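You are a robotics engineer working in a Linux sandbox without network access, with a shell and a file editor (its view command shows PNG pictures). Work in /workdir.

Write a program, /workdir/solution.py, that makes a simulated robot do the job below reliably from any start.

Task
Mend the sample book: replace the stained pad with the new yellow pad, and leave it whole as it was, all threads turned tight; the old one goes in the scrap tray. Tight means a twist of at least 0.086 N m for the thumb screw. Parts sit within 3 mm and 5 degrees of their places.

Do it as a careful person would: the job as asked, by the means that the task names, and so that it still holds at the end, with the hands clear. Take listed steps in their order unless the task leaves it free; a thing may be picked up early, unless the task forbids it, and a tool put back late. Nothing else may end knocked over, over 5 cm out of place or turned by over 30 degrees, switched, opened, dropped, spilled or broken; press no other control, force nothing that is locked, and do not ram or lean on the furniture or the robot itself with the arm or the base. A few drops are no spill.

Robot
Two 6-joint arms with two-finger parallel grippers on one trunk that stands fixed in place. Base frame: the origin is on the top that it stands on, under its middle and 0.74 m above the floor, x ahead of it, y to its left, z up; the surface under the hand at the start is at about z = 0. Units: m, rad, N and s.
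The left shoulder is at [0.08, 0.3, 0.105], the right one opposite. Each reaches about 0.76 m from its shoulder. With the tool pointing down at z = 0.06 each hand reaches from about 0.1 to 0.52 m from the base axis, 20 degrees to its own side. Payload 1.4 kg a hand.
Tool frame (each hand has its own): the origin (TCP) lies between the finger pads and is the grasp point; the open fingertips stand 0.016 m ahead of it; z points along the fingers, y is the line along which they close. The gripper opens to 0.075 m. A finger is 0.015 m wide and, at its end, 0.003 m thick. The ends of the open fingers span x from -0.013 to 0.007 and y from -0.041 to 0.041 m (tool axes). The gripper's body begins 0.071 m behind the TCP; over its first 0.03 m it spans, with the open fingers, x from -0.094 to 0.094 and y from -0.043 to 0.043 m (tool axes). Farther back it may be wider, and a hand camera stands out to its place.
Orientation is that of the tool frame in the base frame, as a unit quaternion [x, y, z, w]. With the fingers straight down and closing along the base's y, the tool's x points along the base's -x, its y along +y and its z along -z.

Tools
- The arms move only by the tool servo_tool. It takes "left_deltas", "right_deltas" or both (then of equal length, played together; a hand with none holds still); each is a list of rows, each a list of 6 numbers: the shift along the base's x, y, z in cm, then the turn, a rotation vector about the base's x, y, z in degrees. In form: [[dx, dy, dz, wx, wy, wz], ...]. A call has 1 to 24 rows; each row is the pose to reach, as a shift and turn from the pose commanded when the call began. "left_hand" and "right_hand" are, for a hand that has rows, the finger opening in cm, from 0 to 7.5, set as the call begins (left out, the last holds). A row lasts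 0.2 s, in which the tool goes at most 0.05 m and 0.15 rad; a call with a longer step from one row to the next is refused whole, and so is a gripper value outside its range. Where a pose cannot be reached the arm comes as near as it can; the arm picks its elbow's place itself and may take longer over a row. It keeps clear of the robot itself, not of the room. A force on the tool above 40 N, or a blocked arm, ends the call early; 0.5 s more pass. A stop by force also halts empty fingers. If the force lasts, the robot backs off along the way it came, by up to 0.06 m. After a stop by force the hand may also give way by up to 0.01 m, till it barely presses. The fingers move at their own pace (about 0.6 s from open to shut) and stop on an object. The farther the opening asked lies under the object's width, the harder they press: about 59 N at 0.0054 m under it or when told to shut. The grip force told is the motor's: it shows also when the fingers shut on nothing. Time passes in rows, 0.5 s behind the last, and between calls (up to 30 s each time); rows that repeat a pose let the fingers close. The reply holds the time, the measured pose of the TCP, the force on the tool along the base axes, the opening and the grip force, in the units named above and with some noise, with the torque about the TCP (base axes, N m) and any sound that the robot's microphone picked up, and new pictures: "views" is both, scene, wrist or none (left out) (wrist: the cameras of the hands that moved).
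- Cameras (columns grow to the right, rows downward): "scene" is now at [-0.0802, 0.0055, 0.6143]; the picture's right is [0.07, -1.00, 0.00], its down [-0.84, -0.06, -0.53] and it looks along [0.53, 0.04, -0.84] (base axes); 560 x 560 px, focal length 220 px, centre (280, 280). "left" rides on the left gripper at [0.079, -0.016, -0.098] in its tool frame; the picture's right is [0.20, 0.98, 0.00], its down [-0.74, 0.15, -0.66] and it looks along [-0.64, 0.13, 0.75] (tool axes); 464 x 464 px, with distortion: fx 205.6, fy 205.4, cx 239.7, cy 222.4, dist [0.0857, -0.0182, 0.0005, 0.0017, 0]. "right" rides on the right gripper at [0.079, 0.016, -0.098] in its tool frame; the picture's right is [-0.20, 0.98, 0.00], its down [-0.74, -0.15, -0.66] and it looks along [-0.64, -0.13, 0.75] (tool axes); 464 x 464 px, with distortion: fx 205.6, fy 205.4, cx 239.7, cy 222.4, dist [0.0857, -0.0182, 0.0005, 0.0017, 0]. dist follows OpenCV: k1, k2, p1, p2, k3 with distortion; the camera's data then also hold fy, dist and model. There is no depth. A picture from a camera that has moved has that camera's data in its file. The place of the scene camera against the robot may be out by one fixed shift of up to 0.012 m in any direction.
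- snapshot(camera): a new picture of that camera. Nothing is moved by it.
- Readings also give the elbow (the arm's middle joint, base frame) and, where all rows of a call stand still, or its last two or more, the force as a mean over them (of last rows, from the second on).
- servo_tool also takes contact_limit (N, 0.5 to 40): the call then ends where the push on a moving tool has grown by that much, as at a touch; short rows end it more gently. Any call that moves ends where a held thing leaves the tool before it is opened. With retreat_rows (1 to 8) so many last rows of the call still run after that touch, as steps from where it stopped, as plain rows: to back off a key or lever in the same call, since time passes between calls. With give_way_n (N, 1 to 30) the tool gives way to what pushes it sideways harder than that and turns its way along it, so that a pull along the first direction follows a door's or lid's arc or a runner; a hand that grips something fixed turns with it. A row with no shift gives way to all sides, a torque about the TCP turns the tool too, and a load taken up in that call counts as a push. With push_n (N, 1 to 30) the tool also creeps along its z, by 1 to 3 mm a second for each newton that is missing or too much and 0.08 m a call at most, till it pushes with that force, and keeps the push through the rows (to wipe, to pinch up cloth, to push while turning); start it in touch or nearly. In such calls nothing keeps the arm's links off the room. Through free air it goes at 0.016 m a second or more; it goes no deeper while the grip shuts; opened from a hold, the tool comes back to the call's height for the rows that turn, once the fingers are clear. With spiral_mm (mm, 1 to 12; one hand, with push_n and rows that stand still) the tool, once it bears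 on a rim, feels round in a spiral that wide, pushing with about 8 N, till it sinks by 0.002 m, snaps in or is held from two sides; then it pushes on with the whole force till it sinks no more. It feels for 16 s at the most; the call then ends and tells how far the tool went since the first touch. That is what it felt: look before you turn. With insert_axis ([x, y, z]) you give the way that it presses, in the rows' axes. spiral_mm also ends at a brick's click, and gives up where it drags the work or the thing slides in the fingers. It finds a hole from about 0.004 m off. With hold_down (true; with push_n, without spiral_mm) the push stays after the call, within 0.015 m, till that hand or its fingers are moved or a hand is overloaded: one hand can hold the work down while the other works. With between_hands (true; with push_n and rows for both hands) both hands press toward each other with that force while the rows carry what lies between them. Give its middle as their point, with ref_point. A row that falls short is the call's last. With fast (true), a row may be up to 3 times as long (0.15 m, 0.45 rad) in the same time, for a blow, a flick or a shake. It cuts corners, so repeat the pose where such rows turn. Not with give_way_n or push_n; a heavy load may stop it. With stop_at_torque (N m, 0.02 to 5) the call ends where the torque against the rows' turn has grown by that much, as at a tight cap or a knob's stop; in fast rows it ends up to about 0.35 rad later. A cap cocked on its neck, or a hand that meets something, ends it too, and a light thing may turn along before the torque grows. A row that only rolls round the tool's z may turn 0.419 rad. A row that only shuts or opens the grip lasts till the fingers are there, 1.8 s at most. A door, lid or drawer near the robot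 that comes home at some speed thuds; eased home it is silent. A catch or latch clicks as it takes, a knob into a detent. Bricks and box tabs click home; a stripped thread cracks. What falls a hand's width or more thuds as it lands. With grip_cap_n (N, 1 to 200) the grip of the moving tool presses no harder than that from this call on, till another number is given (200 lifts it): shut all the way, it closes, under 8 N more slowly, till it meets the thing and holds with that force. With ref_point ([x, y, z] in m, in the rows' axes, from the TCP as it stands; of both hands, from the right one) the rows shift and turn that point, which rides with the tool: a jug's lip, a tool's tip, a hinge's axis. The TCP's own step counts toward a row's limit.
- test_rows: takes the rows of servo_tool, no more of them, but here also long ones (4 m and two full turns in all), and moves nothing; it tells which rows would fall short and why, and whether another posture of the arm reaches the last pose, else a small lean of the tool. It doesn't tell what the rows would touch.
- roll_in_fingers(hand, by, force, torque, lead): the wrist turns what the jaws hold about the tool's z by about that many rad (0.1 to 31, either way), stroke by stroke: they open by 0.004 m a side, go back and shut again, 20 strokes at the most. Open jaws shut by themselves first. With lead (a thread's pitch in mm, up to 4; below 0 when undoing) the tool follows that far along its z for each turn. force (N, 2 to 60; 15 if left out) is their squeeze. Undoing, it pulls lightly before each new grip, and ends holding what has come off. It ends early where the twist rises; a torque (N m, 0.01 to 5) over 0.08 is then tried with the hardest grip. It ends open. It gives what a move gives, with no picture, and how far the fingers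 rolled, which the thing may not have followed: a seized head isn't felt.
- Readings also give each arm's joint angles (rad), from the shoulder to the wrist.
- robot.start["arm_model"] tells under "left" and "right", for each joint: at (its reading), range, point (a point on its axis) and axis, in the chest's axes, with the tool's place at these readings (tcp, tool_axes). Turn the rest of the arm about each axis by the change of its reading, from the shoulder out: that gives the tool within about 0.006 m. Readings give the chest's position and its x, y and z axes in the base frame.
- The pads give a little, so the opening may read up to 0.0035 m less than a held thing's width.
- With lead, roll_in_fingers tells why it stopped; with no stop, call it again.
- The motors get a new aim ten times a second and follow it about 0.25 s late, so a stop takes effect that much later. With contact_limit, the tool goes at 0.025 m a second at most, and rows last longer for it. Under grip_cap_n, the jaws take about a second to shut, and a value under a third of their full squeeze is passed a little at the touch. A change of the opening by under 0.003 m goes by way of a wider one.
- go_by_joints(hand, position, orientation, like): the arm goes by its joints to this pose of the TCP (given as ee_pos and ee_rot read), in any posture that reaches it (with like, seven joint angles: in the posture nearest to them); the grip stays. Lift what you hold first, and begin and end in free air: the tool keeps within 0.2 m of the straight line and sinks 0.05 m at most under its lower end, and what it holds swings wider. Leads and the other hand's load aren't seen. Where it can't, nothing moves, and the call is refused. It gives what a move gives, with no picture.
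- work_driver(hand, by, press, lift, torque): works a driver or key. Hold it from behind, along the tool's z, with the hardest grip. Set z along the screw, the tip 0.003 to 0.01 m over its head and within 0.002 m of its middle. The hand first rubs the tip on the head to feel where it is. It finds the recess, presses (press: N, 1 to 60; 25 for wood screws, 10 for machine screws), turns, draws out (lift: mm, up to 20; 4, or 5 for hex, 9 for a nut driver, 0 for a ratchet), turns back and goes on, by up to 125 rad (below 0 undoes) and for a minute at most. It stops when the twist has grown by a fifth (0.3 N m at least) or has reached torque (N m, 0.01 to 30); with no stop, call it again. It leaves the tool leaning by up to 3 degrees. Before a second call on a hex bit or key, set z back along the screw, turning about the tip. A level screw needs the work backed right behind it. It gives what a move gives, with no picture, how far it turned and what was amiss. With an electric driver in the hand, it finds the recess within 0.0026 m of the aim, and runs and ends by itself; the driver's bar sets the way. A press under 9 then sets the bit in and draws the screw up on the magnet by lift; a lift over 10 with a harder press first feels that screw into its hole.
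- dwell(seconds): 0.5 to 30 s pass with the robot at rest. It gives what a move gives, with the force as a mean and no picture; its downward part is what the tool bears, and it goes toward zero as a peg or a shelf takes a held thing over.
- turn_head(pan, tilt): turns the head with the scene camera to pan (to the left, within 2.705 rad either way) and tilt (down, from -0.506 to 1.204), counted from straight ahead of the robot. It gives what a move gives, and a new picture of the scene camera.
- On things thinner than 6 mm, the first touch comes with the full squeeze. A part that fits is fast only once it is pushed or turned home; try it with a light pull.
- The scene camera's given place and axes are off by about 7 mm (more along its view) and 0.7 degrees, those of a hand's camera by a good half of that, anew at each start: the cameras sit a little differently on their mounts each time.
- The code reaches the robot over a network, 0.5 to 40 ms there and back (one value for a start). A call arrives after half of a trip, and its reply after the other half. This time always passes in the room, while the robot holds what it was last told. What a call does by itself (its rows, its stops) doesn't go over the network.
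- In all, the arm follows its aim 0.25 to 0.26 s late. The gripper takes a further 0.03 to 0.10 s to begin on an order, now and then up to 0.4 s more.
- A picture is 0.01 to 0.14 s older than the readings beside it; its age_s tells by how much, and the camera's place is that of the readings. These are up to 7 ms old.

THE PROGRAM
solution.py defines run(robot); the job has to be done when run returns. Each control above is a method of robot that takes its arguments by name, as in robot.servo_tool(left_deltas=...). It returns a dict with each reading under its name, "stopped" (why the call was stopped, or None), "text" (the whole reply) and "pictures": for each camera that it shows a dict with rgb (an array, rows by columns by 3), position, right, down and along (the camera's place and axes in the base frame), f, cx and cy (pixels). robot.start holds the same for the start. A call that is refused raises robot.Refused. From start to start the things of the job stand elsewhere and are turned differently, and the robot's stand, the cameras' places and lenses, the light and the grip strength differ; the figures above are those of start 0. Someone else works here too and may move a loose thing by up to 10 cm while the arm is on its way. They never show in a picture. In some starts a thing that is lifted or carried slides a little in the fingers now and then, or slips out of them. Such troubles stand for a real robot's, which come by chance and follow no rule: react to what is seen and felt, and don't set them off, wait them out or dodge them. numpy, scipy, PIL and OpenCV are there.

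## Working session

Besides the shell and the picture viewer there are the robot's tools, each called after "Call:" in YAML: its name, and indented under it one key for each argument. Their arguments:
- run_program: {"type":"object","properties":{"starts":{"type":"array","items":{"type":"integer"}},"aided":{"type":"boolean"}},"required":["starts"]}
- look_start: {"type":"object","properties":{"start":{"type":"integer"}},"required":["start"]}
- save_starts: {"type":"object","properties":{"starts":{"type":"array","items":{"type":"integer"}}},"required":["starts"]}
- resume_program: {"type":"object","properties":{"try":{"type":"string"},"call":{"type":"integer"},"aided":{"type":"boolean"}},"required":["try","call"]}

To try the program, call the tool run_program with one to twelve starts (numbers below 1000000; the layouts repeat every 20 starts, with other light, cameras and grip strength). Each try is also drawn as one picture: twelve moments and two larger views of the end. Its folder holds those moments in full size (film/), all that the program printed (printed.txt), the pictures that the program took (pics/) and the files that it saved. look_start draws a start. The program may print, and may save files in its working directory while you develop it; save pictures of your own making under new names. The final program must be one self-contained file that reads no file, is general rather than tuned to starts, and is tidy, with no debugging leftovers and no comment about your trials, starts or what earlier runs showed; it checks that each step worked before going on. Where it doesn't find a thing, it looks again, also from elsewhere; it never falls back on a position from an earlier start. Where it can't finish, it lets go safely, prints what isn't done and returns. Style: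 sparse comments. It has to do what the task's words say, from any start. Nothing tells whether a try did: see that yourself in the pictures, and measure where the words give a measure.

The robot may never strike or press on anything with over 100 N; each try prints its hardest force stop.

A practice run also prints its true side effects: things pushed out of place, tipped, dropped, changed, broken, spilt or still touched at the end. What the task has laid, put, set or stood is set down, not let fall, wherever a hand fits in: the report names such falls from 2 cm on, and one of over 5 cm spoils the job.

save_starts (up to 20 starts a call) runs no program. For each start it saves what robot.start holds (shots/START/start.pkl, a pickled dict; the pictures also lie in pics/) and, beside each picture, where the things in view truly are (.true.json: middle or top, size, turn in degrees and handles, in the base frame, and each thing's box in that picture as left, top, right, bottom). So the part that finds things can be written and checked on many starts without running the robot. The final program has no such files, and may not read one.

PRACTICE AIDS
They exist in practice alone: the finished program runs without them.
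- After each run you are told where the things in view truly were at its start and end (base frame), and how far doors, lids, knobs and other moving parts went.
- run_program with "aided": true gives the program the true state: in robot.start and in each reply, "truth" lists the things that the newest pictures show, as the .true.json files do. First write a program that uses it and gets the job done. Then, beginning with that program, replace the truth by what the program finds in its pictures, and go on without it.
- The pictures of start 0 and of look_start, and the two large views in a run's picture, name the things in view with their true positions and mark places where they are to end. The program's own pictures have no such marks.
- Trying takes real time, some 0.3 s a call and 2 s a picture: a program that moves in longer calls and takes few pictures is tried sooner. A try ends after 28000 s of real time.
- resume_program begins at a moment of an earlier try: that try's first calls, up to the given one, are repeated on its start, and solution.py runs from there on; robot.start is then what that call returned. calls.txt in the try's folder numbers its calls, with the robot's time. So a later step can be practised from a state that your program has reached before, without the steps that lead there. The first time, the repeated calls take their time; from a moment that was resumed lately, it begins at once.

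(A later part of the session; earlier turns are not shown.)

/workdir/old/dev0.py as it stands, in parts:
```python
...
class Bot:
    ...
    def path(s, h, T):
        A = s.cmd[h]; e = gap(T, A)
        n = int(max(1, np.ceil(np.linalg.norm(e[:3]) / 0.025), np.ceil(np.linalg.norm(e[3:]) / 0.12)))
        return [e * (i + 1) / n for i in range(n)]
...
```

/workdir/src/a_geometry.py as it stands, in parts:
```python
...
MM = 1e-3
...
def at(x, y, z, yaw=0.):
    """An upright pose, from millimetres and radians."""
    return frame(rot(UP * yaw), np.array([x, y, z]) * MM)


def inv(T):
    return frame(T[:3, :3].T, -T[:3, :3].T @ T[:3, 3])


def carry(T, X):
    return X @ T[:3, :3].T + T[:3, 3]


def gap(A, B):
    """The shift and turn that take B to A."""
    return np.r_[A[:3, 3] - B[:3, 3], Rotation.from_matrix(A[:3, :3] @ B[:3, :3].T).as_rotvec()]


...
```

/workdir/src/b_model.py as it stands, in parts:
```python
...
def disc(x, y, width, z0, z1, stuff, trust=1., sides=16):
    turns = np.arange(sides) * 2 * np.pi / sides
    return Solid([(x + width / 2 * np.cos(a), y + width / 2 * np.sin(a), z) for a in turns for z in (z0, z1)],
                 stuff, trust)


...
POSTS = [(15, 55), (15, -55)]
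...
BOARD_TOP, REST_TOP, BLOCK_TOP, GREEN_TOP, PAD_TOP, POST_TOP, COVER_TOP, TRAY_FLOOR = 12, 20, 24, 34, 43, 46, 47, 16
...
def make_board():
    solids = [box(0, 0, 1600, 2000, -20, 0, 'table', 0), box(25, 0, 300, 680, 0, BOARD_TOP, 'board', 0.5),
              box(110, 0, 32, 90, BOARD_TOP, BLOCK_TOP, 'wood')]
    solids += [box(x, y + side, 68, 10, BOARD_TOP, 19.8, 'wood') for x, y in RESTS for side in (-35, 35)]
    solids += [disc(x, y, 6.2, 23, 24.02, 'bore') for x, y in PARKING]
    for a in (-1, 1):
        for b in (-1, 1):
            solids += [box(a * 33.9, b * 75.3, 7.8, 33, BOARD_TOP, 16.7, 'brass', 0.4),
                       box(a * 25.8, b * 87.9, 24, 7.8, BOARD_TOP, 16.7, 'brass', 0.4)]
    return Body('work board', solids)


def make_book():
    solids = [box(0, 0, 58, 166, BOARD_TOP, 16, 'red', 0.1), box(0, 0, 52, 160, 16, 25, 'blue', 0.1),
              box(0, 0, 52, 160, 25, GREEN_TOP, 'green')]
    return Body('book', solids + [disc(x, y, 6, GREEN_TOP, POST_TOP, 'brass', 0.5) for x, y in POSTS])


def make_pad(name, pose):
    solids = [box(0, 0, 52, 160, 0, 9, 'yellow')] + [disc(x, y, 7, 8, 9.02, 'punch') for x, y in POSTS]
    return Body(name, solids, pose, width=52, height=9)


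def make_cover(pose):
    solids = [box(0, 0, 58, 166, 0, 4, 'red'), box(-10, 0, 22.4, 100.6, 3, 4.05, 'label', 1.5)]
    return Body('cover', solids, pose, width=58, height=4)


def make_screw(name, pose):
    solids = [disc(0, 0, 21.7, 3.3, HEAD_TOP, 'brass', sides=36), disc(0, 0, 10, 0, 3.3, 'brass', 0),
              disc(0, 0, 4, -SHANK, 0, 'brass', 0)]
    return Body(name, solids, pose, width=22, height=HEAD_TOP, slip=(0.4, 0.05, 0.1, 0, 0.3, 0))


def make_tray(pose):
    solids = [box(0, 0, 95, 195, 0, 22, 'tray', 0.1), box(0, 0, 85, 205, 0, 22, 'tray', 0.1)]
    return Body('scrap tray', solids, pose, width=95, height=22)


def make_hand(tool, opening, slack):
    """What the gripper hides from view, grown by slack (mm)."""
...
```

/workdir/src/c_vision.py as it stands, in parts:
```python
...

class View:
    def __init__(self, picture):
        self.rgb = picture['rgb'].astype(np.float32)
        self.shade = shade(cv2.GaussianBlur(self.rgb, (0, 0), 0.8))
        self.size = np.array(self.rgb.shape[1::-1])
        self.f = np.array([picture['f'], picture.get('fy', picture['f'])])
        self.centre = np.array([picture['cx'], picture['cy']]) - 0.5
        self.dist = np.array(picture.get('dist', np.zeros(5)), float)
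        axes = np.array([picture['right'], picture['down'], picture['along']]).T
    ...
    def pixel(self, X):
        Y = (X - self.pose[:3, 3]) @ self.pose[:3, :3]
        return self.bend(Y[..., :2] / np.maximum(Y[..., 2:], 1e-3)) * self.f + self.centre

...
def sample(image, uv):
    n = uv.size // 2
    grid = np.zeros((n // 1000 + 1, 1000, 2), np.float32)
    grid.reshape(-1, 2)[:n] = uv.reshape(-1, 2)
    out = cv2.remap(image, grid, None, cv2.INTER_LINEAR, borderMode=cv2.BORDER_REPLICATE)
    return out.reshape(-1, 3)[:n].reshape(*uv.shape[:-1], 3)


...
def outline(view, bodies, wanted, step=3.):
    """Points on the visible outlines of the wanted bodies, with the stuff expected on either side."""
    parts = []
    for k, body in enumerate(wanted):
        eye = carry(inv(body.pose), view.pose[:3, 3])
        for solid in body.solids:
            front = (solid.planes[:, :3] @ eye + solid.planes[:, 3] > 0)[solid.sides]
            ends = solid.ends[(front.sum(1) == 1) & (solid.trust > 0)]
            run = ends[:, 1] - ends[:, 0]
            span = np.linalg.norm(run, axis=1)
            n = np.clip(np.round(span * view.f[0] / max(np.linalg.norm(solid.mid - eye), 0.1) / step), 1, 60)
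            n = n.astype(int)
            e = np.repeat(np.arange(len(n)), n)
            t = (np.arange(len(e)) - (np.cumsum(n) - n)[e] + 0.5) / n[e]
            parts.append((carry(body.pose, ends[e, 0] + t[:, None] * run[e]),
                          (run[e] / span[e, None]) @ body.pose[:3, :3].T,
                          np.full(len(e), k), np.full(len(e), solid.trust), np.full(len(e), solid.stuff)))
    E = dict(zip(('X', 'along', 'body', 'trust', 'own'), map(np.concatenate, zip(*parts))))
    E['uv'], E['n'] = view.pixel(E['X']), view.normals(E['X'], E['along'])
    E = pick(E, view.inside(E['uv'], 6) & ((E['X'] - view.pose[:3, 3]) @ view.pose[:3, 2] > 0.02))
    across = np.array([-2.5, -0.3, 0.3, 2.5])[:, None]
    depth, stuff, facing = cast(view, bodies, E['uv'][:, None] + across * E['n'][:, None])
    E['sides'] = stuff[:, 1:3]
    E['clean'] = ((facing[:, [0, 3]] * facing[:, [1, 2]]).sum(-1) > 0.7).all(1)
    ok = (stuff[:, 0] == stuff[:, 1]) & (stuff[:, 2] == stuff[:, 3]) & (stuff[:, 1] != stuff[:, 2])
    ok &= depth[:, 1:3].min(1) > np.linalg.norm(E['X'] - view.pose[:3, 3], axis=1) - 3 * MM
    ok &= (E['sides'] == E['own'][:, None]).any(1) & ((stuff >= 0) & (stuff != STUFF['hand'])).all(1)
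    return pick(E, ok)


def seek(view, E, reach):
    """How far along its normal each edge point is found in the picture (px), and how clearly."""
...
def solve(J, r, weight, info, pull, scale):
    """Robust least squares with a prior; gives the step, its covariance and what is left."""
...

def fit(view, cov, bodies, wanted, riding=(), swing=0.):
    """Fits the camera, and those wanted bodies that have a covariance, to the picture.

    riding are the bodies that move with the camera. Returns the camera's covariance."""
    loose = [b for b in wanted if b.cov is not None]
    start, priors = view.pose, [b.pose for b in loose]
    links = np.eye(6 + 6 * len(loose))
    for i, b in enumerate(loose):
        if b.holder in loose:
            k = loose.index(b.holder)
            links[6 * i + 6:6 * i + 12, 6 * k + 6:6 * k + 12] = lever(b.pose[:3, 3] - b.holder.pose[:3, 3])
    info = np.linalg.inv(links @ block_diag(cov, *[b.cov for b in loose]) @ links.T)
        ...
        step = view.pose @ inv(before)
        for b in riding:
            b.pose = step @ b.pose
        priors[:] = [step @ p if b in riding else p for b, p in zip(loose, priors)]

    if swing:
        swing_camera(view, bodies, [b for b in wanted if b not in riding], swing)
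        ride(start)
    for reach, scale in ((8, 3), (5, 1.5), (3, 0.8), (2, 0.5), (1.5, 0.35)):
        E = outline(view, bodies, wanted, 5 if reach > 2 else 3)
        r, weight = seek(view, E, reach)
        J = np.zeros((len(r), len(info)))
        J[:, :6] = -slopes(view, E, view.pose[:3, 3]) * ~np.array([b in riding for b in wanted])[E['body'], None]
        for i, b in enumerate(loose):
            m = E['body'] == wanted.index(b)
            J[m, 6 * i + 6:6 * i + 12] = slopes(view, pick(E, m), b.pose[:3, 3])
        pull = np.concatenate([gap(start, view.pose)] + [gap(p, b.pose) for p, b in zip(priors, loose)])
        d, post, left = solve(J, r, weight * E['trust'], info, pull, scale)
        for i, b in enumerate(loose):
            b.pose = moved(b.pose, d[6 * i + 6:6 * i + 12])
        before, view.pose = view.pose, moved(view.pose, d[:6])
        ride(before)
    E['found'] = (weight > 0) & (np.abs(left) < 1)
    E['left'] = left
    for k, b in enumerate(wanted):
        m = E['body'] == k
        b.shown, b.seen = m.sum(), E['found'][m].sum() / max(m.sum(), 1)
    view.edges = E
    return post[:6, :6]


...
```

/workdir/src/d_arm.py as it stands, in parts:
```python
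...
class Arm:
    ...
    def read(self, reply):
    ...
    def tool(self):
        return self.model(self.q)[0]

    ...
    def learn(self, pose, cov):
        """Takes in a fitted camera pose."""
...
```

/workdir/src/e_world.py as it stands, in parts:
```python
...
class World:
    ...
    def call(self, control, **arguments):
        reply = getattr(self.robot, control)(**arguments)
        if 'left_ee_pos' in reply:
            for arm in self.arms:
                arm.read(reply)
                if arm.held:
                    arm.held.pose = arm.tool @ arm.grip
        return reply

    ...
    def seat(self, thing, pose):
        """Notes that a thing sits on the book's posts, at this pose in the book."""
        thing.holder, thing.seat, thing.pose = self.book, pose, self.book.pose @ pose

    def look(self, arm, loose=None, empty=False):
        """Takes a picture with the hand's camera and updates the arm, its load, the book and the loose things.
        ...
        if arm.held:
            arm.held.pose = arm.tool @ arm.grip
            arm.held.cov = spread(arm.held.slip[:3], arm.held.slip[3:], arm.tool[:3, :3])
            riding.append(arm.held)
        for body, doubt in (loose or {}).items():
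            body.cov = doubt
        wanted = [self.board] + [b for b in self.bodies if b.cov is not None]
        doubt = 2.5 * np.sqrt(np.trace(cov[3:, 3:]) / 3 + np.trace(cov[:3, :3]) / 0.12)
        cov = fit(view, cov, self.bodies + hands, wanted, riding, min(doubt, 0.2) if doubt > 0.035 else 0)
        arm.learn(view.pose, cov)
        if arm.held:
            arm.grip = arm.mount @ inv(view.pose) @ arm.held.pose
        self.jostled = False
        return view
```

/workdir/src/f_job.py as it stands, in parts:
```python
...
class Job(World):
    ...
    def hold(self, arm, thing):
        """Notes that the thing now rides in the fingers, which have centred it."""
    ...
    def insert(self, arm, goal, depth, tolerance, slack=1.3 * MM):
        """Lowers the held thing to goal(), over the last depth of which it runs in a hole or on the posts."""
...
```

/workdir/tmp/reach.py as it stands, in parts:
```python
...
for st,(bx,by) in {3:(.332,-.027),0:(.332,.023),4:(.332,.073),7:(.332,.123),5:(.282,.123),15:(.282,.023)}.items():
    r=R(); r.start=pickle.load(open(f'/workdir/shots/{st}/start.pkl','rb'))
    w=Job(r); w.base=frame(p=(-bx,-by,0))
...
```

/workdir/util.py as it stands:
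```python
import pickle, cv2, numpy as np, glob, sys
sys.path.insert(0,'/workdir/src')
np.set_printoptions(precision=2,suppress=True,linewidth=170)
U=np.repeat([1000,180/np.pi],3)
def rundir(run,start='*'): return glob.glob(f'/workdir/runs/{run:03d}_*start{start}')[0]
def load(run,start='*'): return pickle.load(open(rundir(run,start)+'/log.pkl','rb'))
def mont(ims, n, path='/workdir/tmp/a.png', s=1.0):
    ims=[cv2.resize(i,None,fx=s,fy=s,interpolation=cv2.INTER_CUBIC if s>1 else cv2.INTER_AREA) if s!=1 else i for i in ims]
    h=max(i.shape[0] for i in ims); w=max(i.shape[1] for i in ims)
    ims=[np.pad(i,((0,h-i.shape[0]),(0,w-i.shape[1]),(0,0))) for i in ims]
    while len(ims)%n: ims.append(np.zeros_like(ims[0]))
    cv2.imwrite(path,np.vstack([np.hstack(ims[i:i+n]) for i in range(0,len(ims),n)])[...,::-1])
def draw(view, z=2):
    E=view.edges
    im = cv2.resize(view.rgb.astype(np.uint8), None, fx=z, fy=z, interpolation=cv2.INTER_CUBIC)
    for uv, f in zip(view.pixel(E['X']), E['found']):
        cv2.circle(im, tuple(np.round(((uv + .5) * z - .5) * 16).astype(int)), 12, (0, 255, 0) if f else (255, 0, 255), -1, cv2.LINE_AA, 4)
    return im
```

```bash
cd /workdir && grep " look " runs/016_start1/notes.txt | awk '$1>362 && $1<400' | cut -c1-170; ls runs/016_start7/fit | tr '\n' ' ' | tail -c 330; python3 -c "
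from util import *
mont([cv2.imread(f'runs/016_start{s}/fit/{n:04d}.jpg')[:680,130:780,::-1] for s,n in ((1,363),(1,373),(1,389),(7,356),(7,396),(7,444))],3)"
```

```text
363 look l [-60.8 226.   65.2] jump [-0.9 -1.1  2.8 -0.1  0.3  0. ] book [-0.4 -0.4 -0.  -0. ] work:154/0.86 book:5/1.00 new :168/0.67
365 look l [-60.2 226.3  42.5] jump [ 0.1 -0.1  0.6  0.1  0.1 -0. ] book [-0.4 -0.4 -0.  -0. ] work:124/0.81 new :169/0.73
369 look l [-60.2 228.2  38.9] jump [ 0.5  0.7 -0.4  0.1  0.1  0. ] book [-0.4 -0.4 -0.  -0. ] work:119/0.81 new :175/0.63
371 look l [-60.2 227.8  39.2] jump [-0.  -0.1 -0.  -0.   0.  -0. ] book [-0.4 -0.4 -0.  -0. ] work:103/0.86 new :123/0.49
373 look l [-62.4 228.5  69.4] jump [-0.3 -0.3  0.6 -0.1 -0.  -0. ] book [-0.4 -0.4 -0.  -0. ] work:104/0.88 book:2/1.00 new :120/0.47
376 look l [-1.6  6.6 69. ] jump [-1.   1.3 -4.2  0.6  0.5  0. ] book [-0.4 -0.4 -0.  -0. ] work:178/0.60 book:1/0.00 new :122/0.64
389 look l [-0.3  4.3 67.6] jump [-0.   0.1 -0.1  0.1 -0.  -0. ] book [-0.4 -0.4 -0.  -0. ] work:180/0.63 book:4/0.00 new :99/0.70
392 look l [-0.5  4.5 68.6] jump [-0.4 -0.  -0.   0.1  0.  -0. ] book [-0.4 -0.4 -0.  -0. ] work:179/0.62 book:2/0.00 new :101/0.70
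396 look l [-0.5  3.8 67.6] jump [ 0.1 -0.1 -0.1  0.  -0.  -0. ] book [-0.4 -0.4 -0.  -0. ] work:180/0.60 book:7/0.00 new :120/0.59
398 look l [-0.5  3.8 67.7] jump [ 0.1 -0.1 -0.  -0.  -0.   0. ] book [-0.4 -0.4 -0.  -0. ] work:180/0.61 book:6/0.00 new :121/0.59
0.jpg 0352.jpg 0356.jpg 0359.jpg 0363.jpg 0367.jpg 0369.jpg 0371.jpg 0373.jpg 0375.jpg 0378.jpg 0390.jpg 0393.jpg 0396.jpg 0398.jpg 0402.jpg 0407.jpg 0409.jpg 0416.jpg 0421.jpg 0423.jpg 0431.jpg 0444.jpg 0446.jpg 0451.jpg 0457.jpg 0463.jpg 0469.jpg 0475.jpg 0480.jpg 0487.jpg 0492.jpg 0498.jpg 0503.jpg 0508.jpg 0514.jpg 0519.jpg 
```

View /workdir/tmp/a.png

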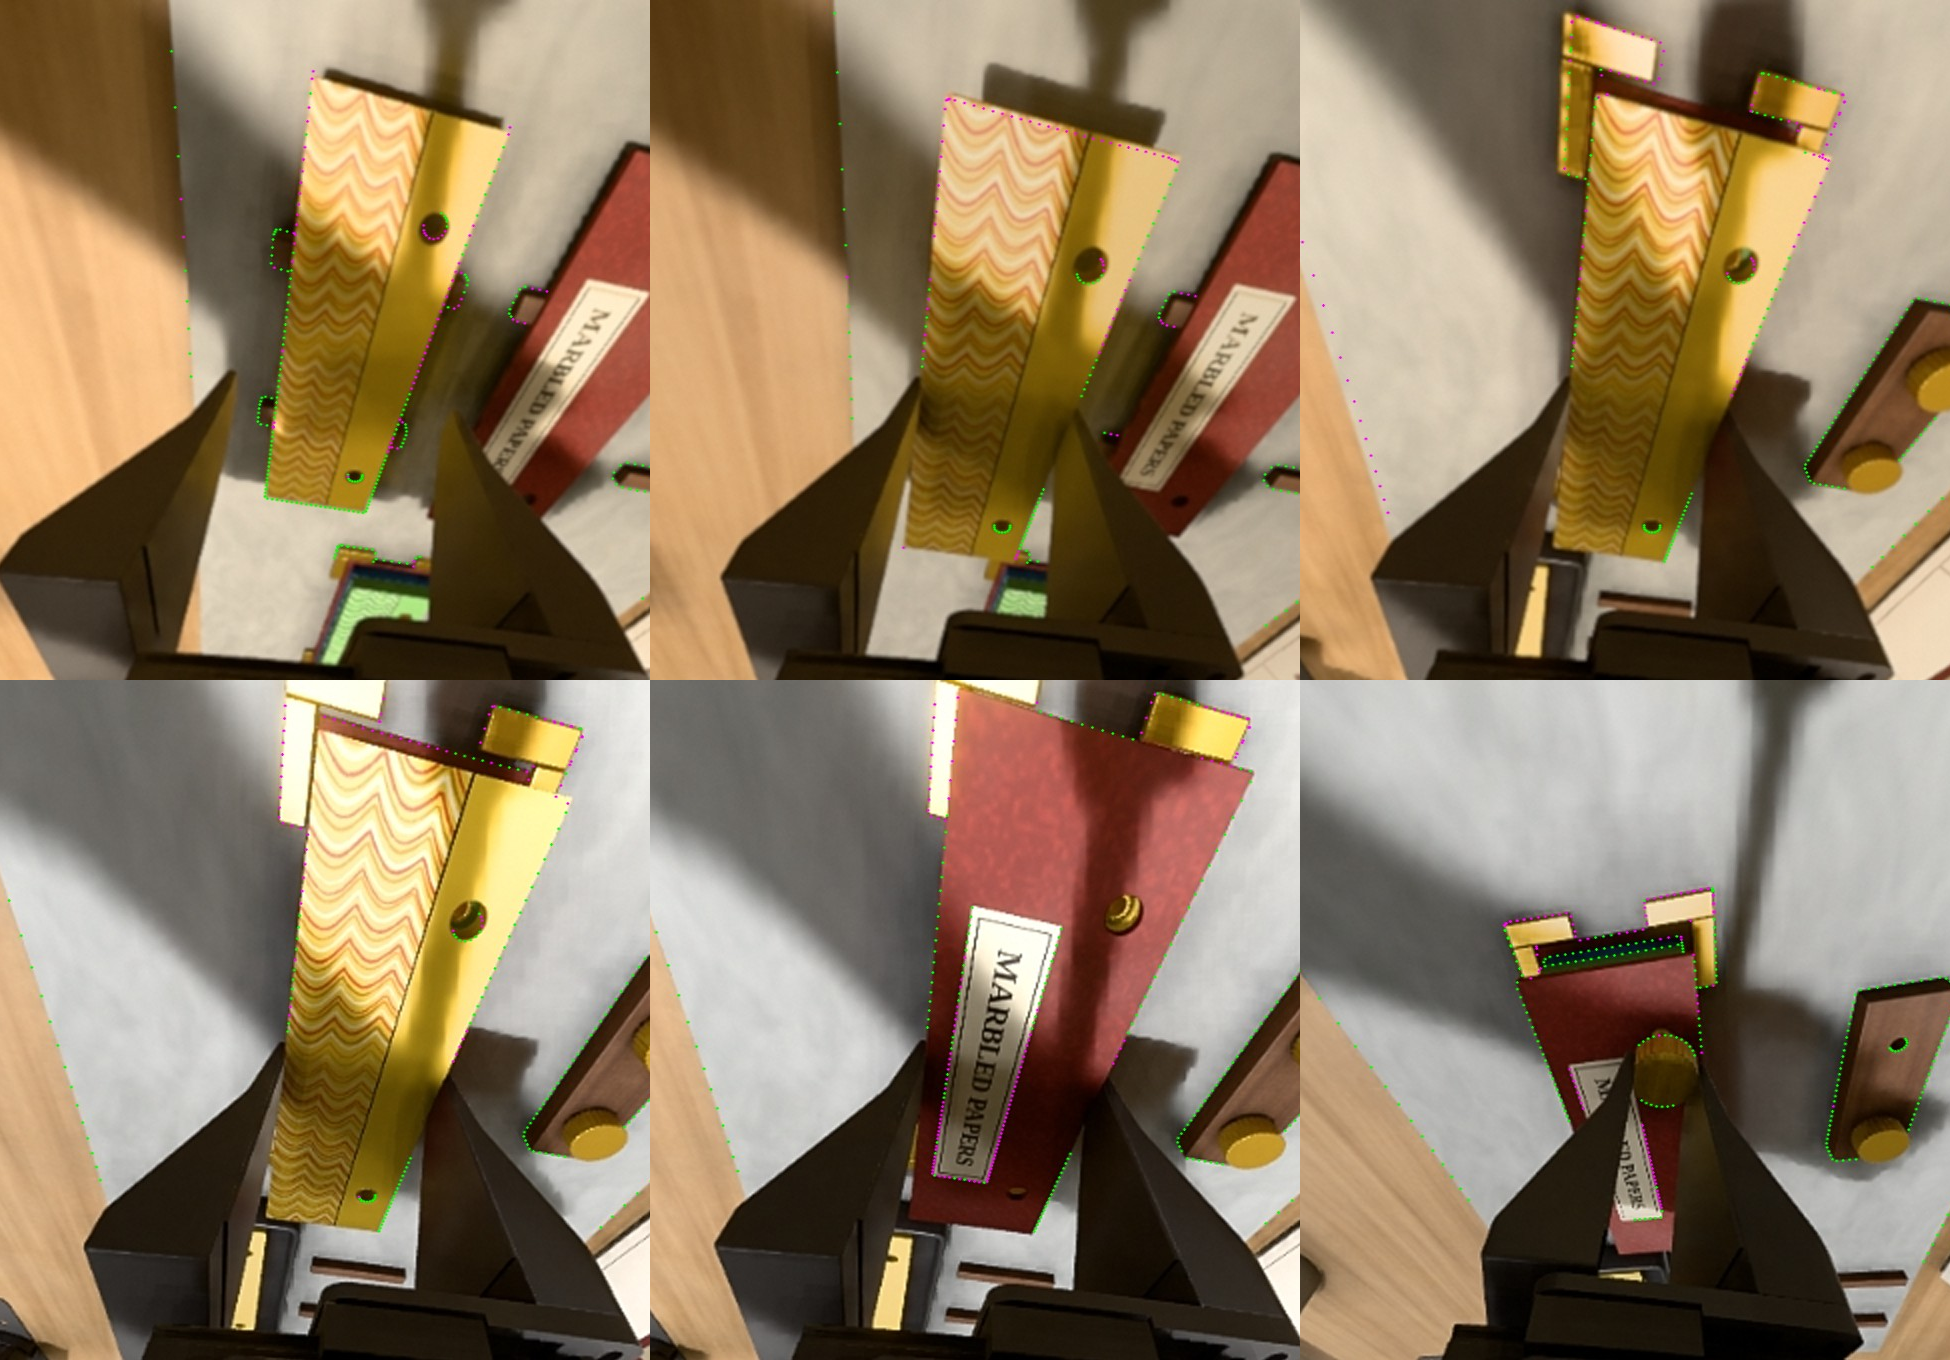

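```bash
cd /workdir && cat > off.py <<'EOF'
"""offline tools on recorded looks"""
import sys; sys.path.insert(0,'/workdir')
from util import *
from f_job import *
def looks(run,start): return pickle.load(open(rundir(run,start)+'/looks.pkl','rb'))
def mkview(L,key='cam'):
    T=L[key]
    v=View(dict(rgb=cv2.imdecode(L['png'],1),f=L['f'][0],fy=L['f'][1],cx=L['centre'][0]+.5,cy=L['centre'][1]+.5,dist=L['dist'],right=T[:3,0],down=T[:3,1],along=T[:3,2],position=T[:3,3]))
    return v
def scene(L):
    bs=[make_board(),make_book(),make_pad('stained pad',np.eye(4)),make_pad('new pad',np.eye(4)),make_cover(np.eye(4)),make_tray(np.eye(4)),make_screw('left thumb screw',np.eye(4)),make_screw('right thumb screw',np.eye(4))]
    for b,p in zip(bs,L['post']): b.pose=p[1]; b.cov=p[2]
    return bs
def wire(v,bodies,X,half,z,col=(0,255,255)):
    c=v.pixel(np.array(X)*MM); x0,y0=(c-half).astype(int)
    im=cv2.warpAffine(v.rgb,np.array([[1/z,0,x0+.5/z-.5],[0,1/z,y0+.5/z-.5]]),(2*half*z,2*half*z),flags=cv2.INTER_CUBIC|cv2.WARP_INVERSE_MAP).clip(0,255).astype(np.uint8)
    for b in bodies:
        eye=carry(inv(b.pose),v.pose[:3,3])
        for s in b.solids:
            front=(s.planes[:,:3]@eye+s.planes[:,3]>0)[s.sides].any(1)
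            for e in s.ends[front]:
                n=int(np.linalg.norm(e[1]-e[0])/.0015)+2
                if n>200: continue
                P=v.pixel(carry(b.pose,np.linspace(e[0],e[1],n)))
                for p in ((P-[x0,y0]+.5)*z-.5):
                    if 0<=p[0]<im.shape[1] and 0<=p[1]<im.shape[0]: cv2.circle(im,tuple(np.round(p*16).astype(int)),12,col,-1,cv2.LINE_AA,4)
    return im
EOF
python3 -c "
from off import *
A={L['n']:L for L in looks(16,1)}; B={L['n']:L for L in looks(16,7)}
print(list(A)[-60:])
ims=[]
for L,X,h,z,w in ((A[314],(0,80,15),64,5,[0]),(A[341],(0,-80,15),64,5,[0]),(A[365],(-45,280,29),32,10,[3]),(A[341],(15,-55,43),32,10,[1,2]),(A[334],(45,280,24),32,10,[4]),(B[407],(110,24,30),32,10,[6])):
    bs=scene(L); ims.append(wire(mkview(L),[bs[i] for i in w],X,h,z))
mont(ims,3)"
```

```text
[255, 258, 260, 263, 265, 268, 270, 272, 286, 289, 292, 295, 298, 302, 305, 309, 314, 316, 318, 320, 322, 325, 327, 330, 334, 341, 343, 345, 347, 350, 352, 354, 358, 363, 365, 369, 371, 373, 376, 389, 392, 396, 398, 401, 403, 406, 411, 414, 427, 430, 433, 435, 446, 459, 462, 466, 469, 482, 495, 501]
```

View /workdir/tmp/a.png

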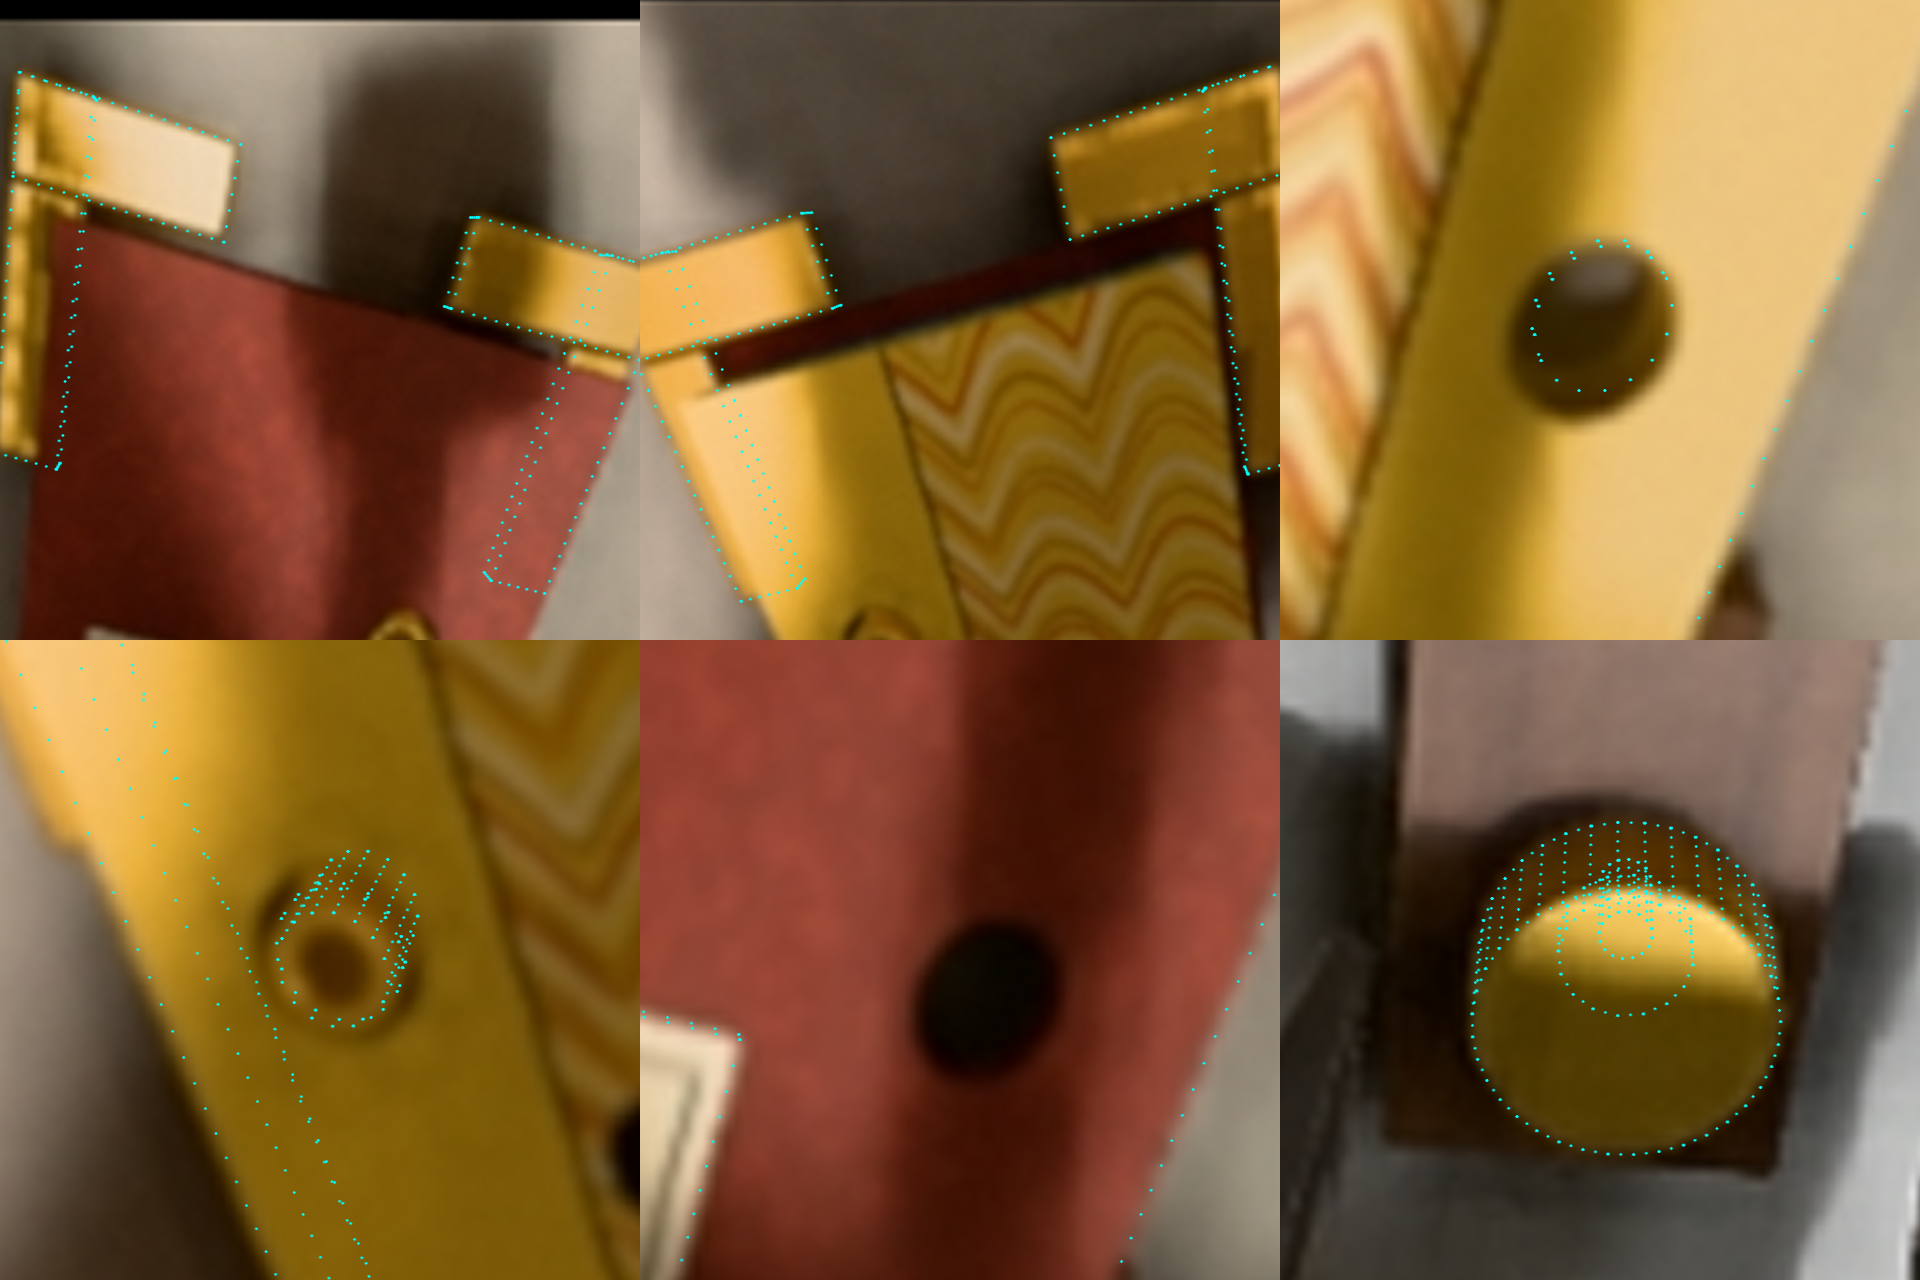

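```bash
cd /workdir && cat > tmp/bias.py <<'EOF'
import sys; sys.path.insert(0,'/workdir')
from off import *
def agn(view,E,gam):
    tangent = E['n'][:, None, ::-1] * [1, -1]
    def profile(offsets):
        uv = E['uv'][:, None] + offsets[..., None] * E['n'][:, None]
        return sum(sample(view.rgb, uv + k * tangent) for k in (-1, 0, 1)) / 3
    offset=np.zeros(len(E['X']))
    for _ in range(4):
        rgb = profile(offset[:, None] + np.arange(-2.5, 2.51, 0.5)); light = rgb ** gam
        a, b = light[:, :2].mean(1)[:, None], light[:, -2:].mean(1)[:, None]
        mix = ((light - a) * (b - a)).sum(-1) / (((b - a) ** 2).sum(-1) + 1e-6)
        step = (0.5 - mix[:, 1:-1]).sum(1) * 0.5; offset = offset + step.clip(-1, 1)
    a, b = rgb[:, :2].mean(1), rgb[:, -2:].mean(1)
    return offset,a,b,(abs(step)<.2)&(abs(offset)<2)&(np.linalg.norm(a-b,axis=1)>30)
for st in (1,7):
    rows=[]; mx=[]
    for L in looks(16,st)[::2]:
        if L['post'][0][4]<.7: continue
        v=mkview(L); bs=scene(L); hand=make_hand(L['tool'],L['opening'],1.2); mx.append(v.rgb.max((0,1)))
        E=outline(v,bs+[hand],[bs[0],bs[4]],2)
        o,a,b,ok=agn(v,E,2.2); ok&=E['clean']
        sg=np.sign((a**2.2).sum(1)-(b**2.2).sum(1)); hi=np.where(sg[:,None]>0,a,b); lo=np.where(sg[:,None]>0,b,a)
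        own_bright=(E['sides'][:,0]==E['own'])==(sg>0)
        rows.append(np.c_[o*sg,hi.max(1),hi.min(1),lo.mean(1),E['own'],own_bright][ok])
    r=np.vstack(rows); print('start',st,'max',np.max(mx,0))
    for name in ('wood','brass','red','label','board'):
      for ob in (0,1):
        m=(r[:,4]==STUFF[name])&(r[:,5]==ob); print(name,'bright' if ob else 'dark',end=': ')
        for l,h in ((0,90),(90,130),(130,170),(170,200),(200,225),(225,245),(245,256)):
            k=m&(r[:,1]>=l)&(r[:,1]<h)
            print('%5.2f(%4d)'%(np.median(r[k,0]),k.sum()) if k.sum()>20 else '     -     ',end=' ')
        print()
EOF
python3 tmp/bias.py
```

```text
start 1 max [255. 255. 255.]
wood dark: -0.48( 318) -0.03( 187)  0.04(2159)  0.03(1994)  0.10( 262)      -           -      
wood bright: -0.89(  41) -0.35(  35) -0.53(  36)      -           -           -           -      
brass dark:      -           -       0.02(  59) -0.20( 150)      -           -           -      
brass bright:      -      -0.26( 109) -0.01(  73) -0.29( 149) -0.23(  82) -0.20(  67) -1.04(  59) 
red dark: -0.06( 340)  0.03( 145) -0.04( 139)  0.12( 470)  0.24( 152)      -           -      
red bright: -0.19(  42)      -      -0.66( 131) -0.77(  50)      -           -           -      
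label dark:      -           -           -           -           -           -           -      
label bright:  0.03(  35)  0.06( 279)  0.04( 255)  0.03(  61)  0.10( 165)  0.06( 324)  0.01( 153) 
board dark:      -           -           -           -      -0.10(  32)      -           -      
board bright: -0.10(  70) -0.08(  52)      -      -0.15( 408)  0.03( 328) -0.02(  47)      -      
start 7 max [255. 255. 255.]
wood dark: -0.18( 729)  0.03( 337)  0.03(1955)  0.04(1776)  0.07( 685)      -           -      
wood bright: -0.53(  46) -0.04(  34)      -           -           -           -           -      
brass dark:      -           -      -0.47(  39) -0.44(  67)      -           -           -      
brass bright: -0.18(  67) -0.25( 167) -0.33(  56) -0.45(  34) -0.35(  91) -0.61( 116) -1.05( 311) 
red dark: -0.07( 641)  0.04( 146)  0.04( 172)  0.05( 445)  0.07( 234)      -      -0.19(  28) 
red bright:  0.07( 113) -0.13(  55) -0.16( 228) -0.05( 152)      -           -           -      
label dark:      -           -           -           -           -           -           -      
label bright:      -       0.02(  64)  0.14(  76)      -      -0.06(  59) -0.07( 215) -0.01( 687) 
board dark:      -      -0.06(  25) -0.63(  45) -0.34(  37)      -           -           -      
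board bright: -0.20(  32)  0.23(  69) -0.03(  66) -0.07( 396) -0.07( 458)  0.41(  30)      -      
```

```bash
cd /workdir && python3 - <<'EOF'
s=open('src/c_vision.py').read()
s=s.replace("""                          np.full(len(e), k), np.full(len(e), solid.trust), np.full(len(e), solid.stuff)))
    E = dict(zip(('X', 'along', 'body', 'trust', 'own'), map(np.concatenate, zip(*parts))))""","""                          np.full(len(e), k), np.full(len(e), solid.trust), np.full(len(e), solid.stuff),
                          40 * len(parts) + (e if len(solid.planes) < 10 else 4 * e // len(n))))
    E = dict(zip(('X', 'along', 'body', 'trust', 'own', 'edge'), map(np.concatenate, zip(*parts))))""")
s=s.replace("""    ok &= depth[:, 1:3].min(1) > np.linalg.norm(E['X'] - view.pose[:3, 3], axis=1) - 3 * MM
""","""    nearer = np.linalg.norm(E['X'] - view.pose[:3, 3], axis=1)[:, None] - depth[:, 1:3]
    ok &= (nearer < np.where(E['sides'] == E['own'][:, None], 12, 3) * MM).all(1)
""")
s=s.replace("""    for reach, scale in ((8, 3), (5, 1.5), (3, 0.8), (2, 0.5), (1.5, 0.35)):
        E = outline(view, bodies, wanted, 5 if reach > 2 else 3)
        r, weight = seek(view, E, reach)
""","""    for reach, scale in stages:
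        E = outline(view, bodies, wanted, 5 if reach > 2 else 3)
        r, weight = seek(view, E, reach)
        alike = np.bincount(E['edge'], weight, 1)[E['edge']]
""")
s=s.replace("def fit(view, cov, bodies, wanted, riding=(), swing=0.):","def fit(view, cov, bodies, wanted, riding=(), swing=0., stages=WIDE):")
s=s.replace("solve(J, r, weight * E['trust'], info, pull, scale)","solve(J, r, 2 * weight * E['trust'] / (1 + alike / 4), info, pull, scale)")
s=s.replace("""    view.edges = E
    return post[:6, :6]
""","""    view.edges, view.cov = E, post[:6, :6]
    merit = (weight > 0) * E['trust'] / (1 + (left / 0.6) ** 2) / (1 + np.bincount(E['edge'], minlength=1)[E['edge']] / 8)
    return merit.sum() - 0.25 * (pull - d) @ info @ (pull - d)


def best_fit(view, cov, bodies, wanted, riding, swing):
    \"\"\"Fits from near and from wide, and keeps what explains the picture better.\"\"\"
    def state():
        return [dict(vars(x)) for x in (view, *bodies)]

    def restore(saved):
        for x, values in zip((view, *bodies), saved):
            vars(x).update(values)

    start, results = state(), []
    for turn, stages in ((0, NEAR), (swing, WIDE)):
        restore(start)
        results.append((fit(view, cov, bodies, wanted, riding, turn, stages), state()))
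    restore(max(results, key=lambda r: r[0])[1])
    view.merits = [r[0] for r in results]
""")
s=s.replace("Returns the camera's covariance.","Returns how well the result suits the picture.")
s=s.replace("class View:","""# how far an edge is sought, and the misfit that counts as usual (px), stage by stage
WIDE = ((8, 3), (5, 1.5), (3, 0.8), (2, 0.5), (1.5, 0.35))
NEAR = ((3, 0.8), (2, 0.5), (1.5, 0.35))


class View:""")
open('src/c_vision.py','w').write(s)
s=open('src/b_model.py').read()
s=s.replace("7.8, 33, BOARD_TOP, 16.7, 'brass', 0.4)","7.4, 32.6, BOARD_TOP, 16.7, 'brass', 0.25)").replace("24, 7.8, BOARD_TOP, 16.7, 'brass', 0.4)","23.6, 7.4, BOARD_TOP, 16.7, 'brass', 0.25)")
s=s.replace("disc(x, y, 7, 8, 9.02, 'punch')","disc(x, y, 8.2, 8.9, 9.02, 'punch')")
s=s.replace("BOARD_TOP, 'board', 0.5)","BOARD_TOP, 'board')")
open('src/b_model.py','w').write(s)
s=open('src/e_world.py').read()
s=s.replace("""        cov = fit(view, cov, self.bodies + hands, wanted, riding, min(doubt, 0.2) if doubt > 0.035 else 0)
        arm.learn(view.pose, cov)
""","""        best_fit(view, cov, self.bodies + hands, wanted, riding, min(doubt, 0.2) if doubt > 0.035 else 0)
        arm.learn(view.pose, view.cov)
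""")
open('src/e_world.py','w').write(s)
EOF
cat > replay.py <<'EOF'
"""re-runs the estimator on a recorded run; compares held things with the truth"""
from off import *
import time
class Fake: pass
def replay(run,start,upto=9999,show=None,quiet=False):
    LK={L['n']:L for L in looks(run,start)}; log=load(run,start)
    r=Fake(); 
    try: r.start=pickle.load(open(rundir(run,start)+'/start.pkl','rb'))
    except FileNotFoundError: r.start=pickle.load(open(f'/workdir/shots/{start}/start.pkl','rb'))
    w=World(r); w.base=pickle.load(open(rundir(run,start)+'/state_begun.pkl','rb')).base
    out=[]; views={}; byname={b.name:b for b in w.bodies}; last=None
    for n,name,kw,rep in log:
        if n>upto: break
        if 'left_ee_pos' in rep:
            for a in w.arms: a.read(rep)
        if n not in LK: continue
        L=LK[n]; a=getattr(w,L['arm']); a.mount=L['mount']
        if 'slack' in L: a.slack=L['slack']
        v=mkview(L); pic=dict(rgb=v.rgb,f=v.f[0],fy=v.f[1],cx=v.centre[0]+.5,cy=v.centre[1]+.5,dist=v.dist,right=[1,0,0],down=[0,1,0],along=[0,0,1],position=[0,0,0])
        w.call=lambda *x,**k: dict(pictures={a.name:pic})
        loose={}
        for i,(b,(pose,holder),post) in enumerate(zip(w.bodies,L['pre'],L['post'])):
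            if i==0: continue
            if b.name==L['held']:
                if a.held is not b:
                    if last['post'][i][2] is None: b.pose=last['post'][i][1]
                    Job.hold(w,a,b); tool=a.tool
                    a.grip=inv(last_tool)@b.pose; g=a.grip; b.pose=tool@g; Job.hold(w,a,b)
                continue
            if a.held is b: a.held=None; b.pose=pose
            if i>1:
                if holder:
                    bk=L['pre'][1][0]; p=inv(bk)@pose
                    w.seat(b,at(*(POSTS[i-6] if i>5 else (0,0)),p[2,3]/MM if i>5 else (43 if i==4 else 34)))
                else:
                    b.holder=None
                    if last is None or np.abs(pose-last['post'][i][1]).max()>1e-9: b.pose=pose
            if post[2] is not None and post[2][0,0]>(0.8*MM)**2 or (post[2] is not None and i>1 and not holder): loose[b]=post[2]
        w.jostled=L['post'][1][2][0,0]>(0.3*MM)**2
        before=a.tool; bk=w.book.pose; v=w.look(a,loose); last=L; last_tool=a.tool
        res=dict(n=n,arm=a.name,tool=a.tool,jump=gap(a.tool,before)*U,old=gap(a.tool,L['tool'])*U,seen={b.name:(b.shown,b.seen) for b in w.bodies if b.cov is not None or b is w.board},merits=v.merits,sd=np.sqrt(np.diag(v.cov))*U,book=gap(w.book.pose,np.eye(4))*U,tbook=L['truth'][1])
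        if a.held:
            i=w.bodies.index(a.held); t=L['truth'][i]; b=a.held
            if t:
                f=lambda P:(P@[0,0,.0025 if 'screw' in b.name else b.height/2,1])[:3]*1000-t[0]
                res.update(held=b.name,err=f(b.pose),olderr=f(L['post'][i][1]))
        if w.book in loose: w.book.pose=bk
        out.append(res)
        if show and n in show: views[n]=draw(v)
    return out,views
def report(out,each=False):
    for nm in sorted({o['held'] for o in out if 'held' in o}):
        e=np.array([o['err'] for o in out if o.get('held')==nm]); e0=np.array([o['olderr'] for o in out if o.get('held')==nm])
        print('%-18s n=%2d'%(nm,len(e)),'mean',e.mean(0),'rms',np.sqrt((e**2).mean(0)),'| old rms',np.sqrt((e0**2).mean(0)))
    j=np.array([o['jump'] for o in out[10:]]); print('jump rms',np.sqrt((j**2).mean(0)),'max',np.abs(j).max(0))
EOF
cat > tmp/r.py <<'EOF'
import sys; sys.path.insert(0,'/workdir')
from replay import *
from multiprocessing import Pool
def f(a): return replay(*a)[0]
if __name__=='__main__':
    t=time.time(); runs=[(int(x.split(':')[0]),int(x.split(':')[1])) for x in sys.argv[1:]]
    with Pool(2) as p: outs=p.map(f,runs)
    for r,o in zip(runs,outs): print(r); report(o)
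    pickle.dump(dict(zip(runs,outs)),open('/workdir/tmp/outs.pkl','wb')); print(time.time()-t)
EOF
OMP_NUM_THREADS=1 OPENBLAS_NUM_THREADS=1 python3 tmp/r.py 16:1 16:7
```

```text
(16, 1)
cover              n= 4 mean [-0.3  -0.16 -0.56] rms [0.37 0.69 0.9 ] | old rms [0.54 0.73 1.23]
left thumb screw   n= 6 mean [-0.22 -0.37  1.47] rms [0.28 0.52 1.63] | old rms [0.28 0.46 0.85]
new pad            n=23 mean [-0.25  0.09  1.21] rms [0.56 0.3  1.57] | old rms [1.29 0.52 3.17]
right thumb screw  n=22 mean [-0.01 -0.56  1.64] rms [0.34 0.63 1.74] | old rms [0.41 0.36 1.51]
stained pad        n= 4 mean [-0.53  0.56  0.29] rms [0.62 0.61 0.61] | old rms [0.93 0.82 0.88]
jump rms [0.51 0.39 0.97 0.1  0.15 0.08] max [2.98 1.53 5.07 0.58 0.96 0.36]
(16, 7)
cover              n=10 mean [-0.13 -0.15  0.01] rms [0.41 0.91 0.31] | old rms [0.42 1.   0.42]
left thumb screw   n= 8 mean [-0.15  0.07  0.39] rms [0.33 0.25 0.69] | old rms [0.44 0.32 1.16]
new pad            n= 5 mean [0.12 0.06 0.93] rms [0.44 0.69 0.98] | old rms [0.37 1.17 0.61]
right thumb screw  n= 4 mean [-0.53  0.09  1.09] rms [0.74 0.27 1.18] | old rms [0.64 0.37 0.98]
stained pad        n= 4 mean [0.01 0.6  0.01] rms [0.22 0.64 0.33] | old rms [0.32 0.55 0.43]
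jump rms [0.42 0.5  0.59 0.08 0.09 0.11] max [1.89 1.8  2.57 0.34 0.31 0.36]
15.15226435661316
```

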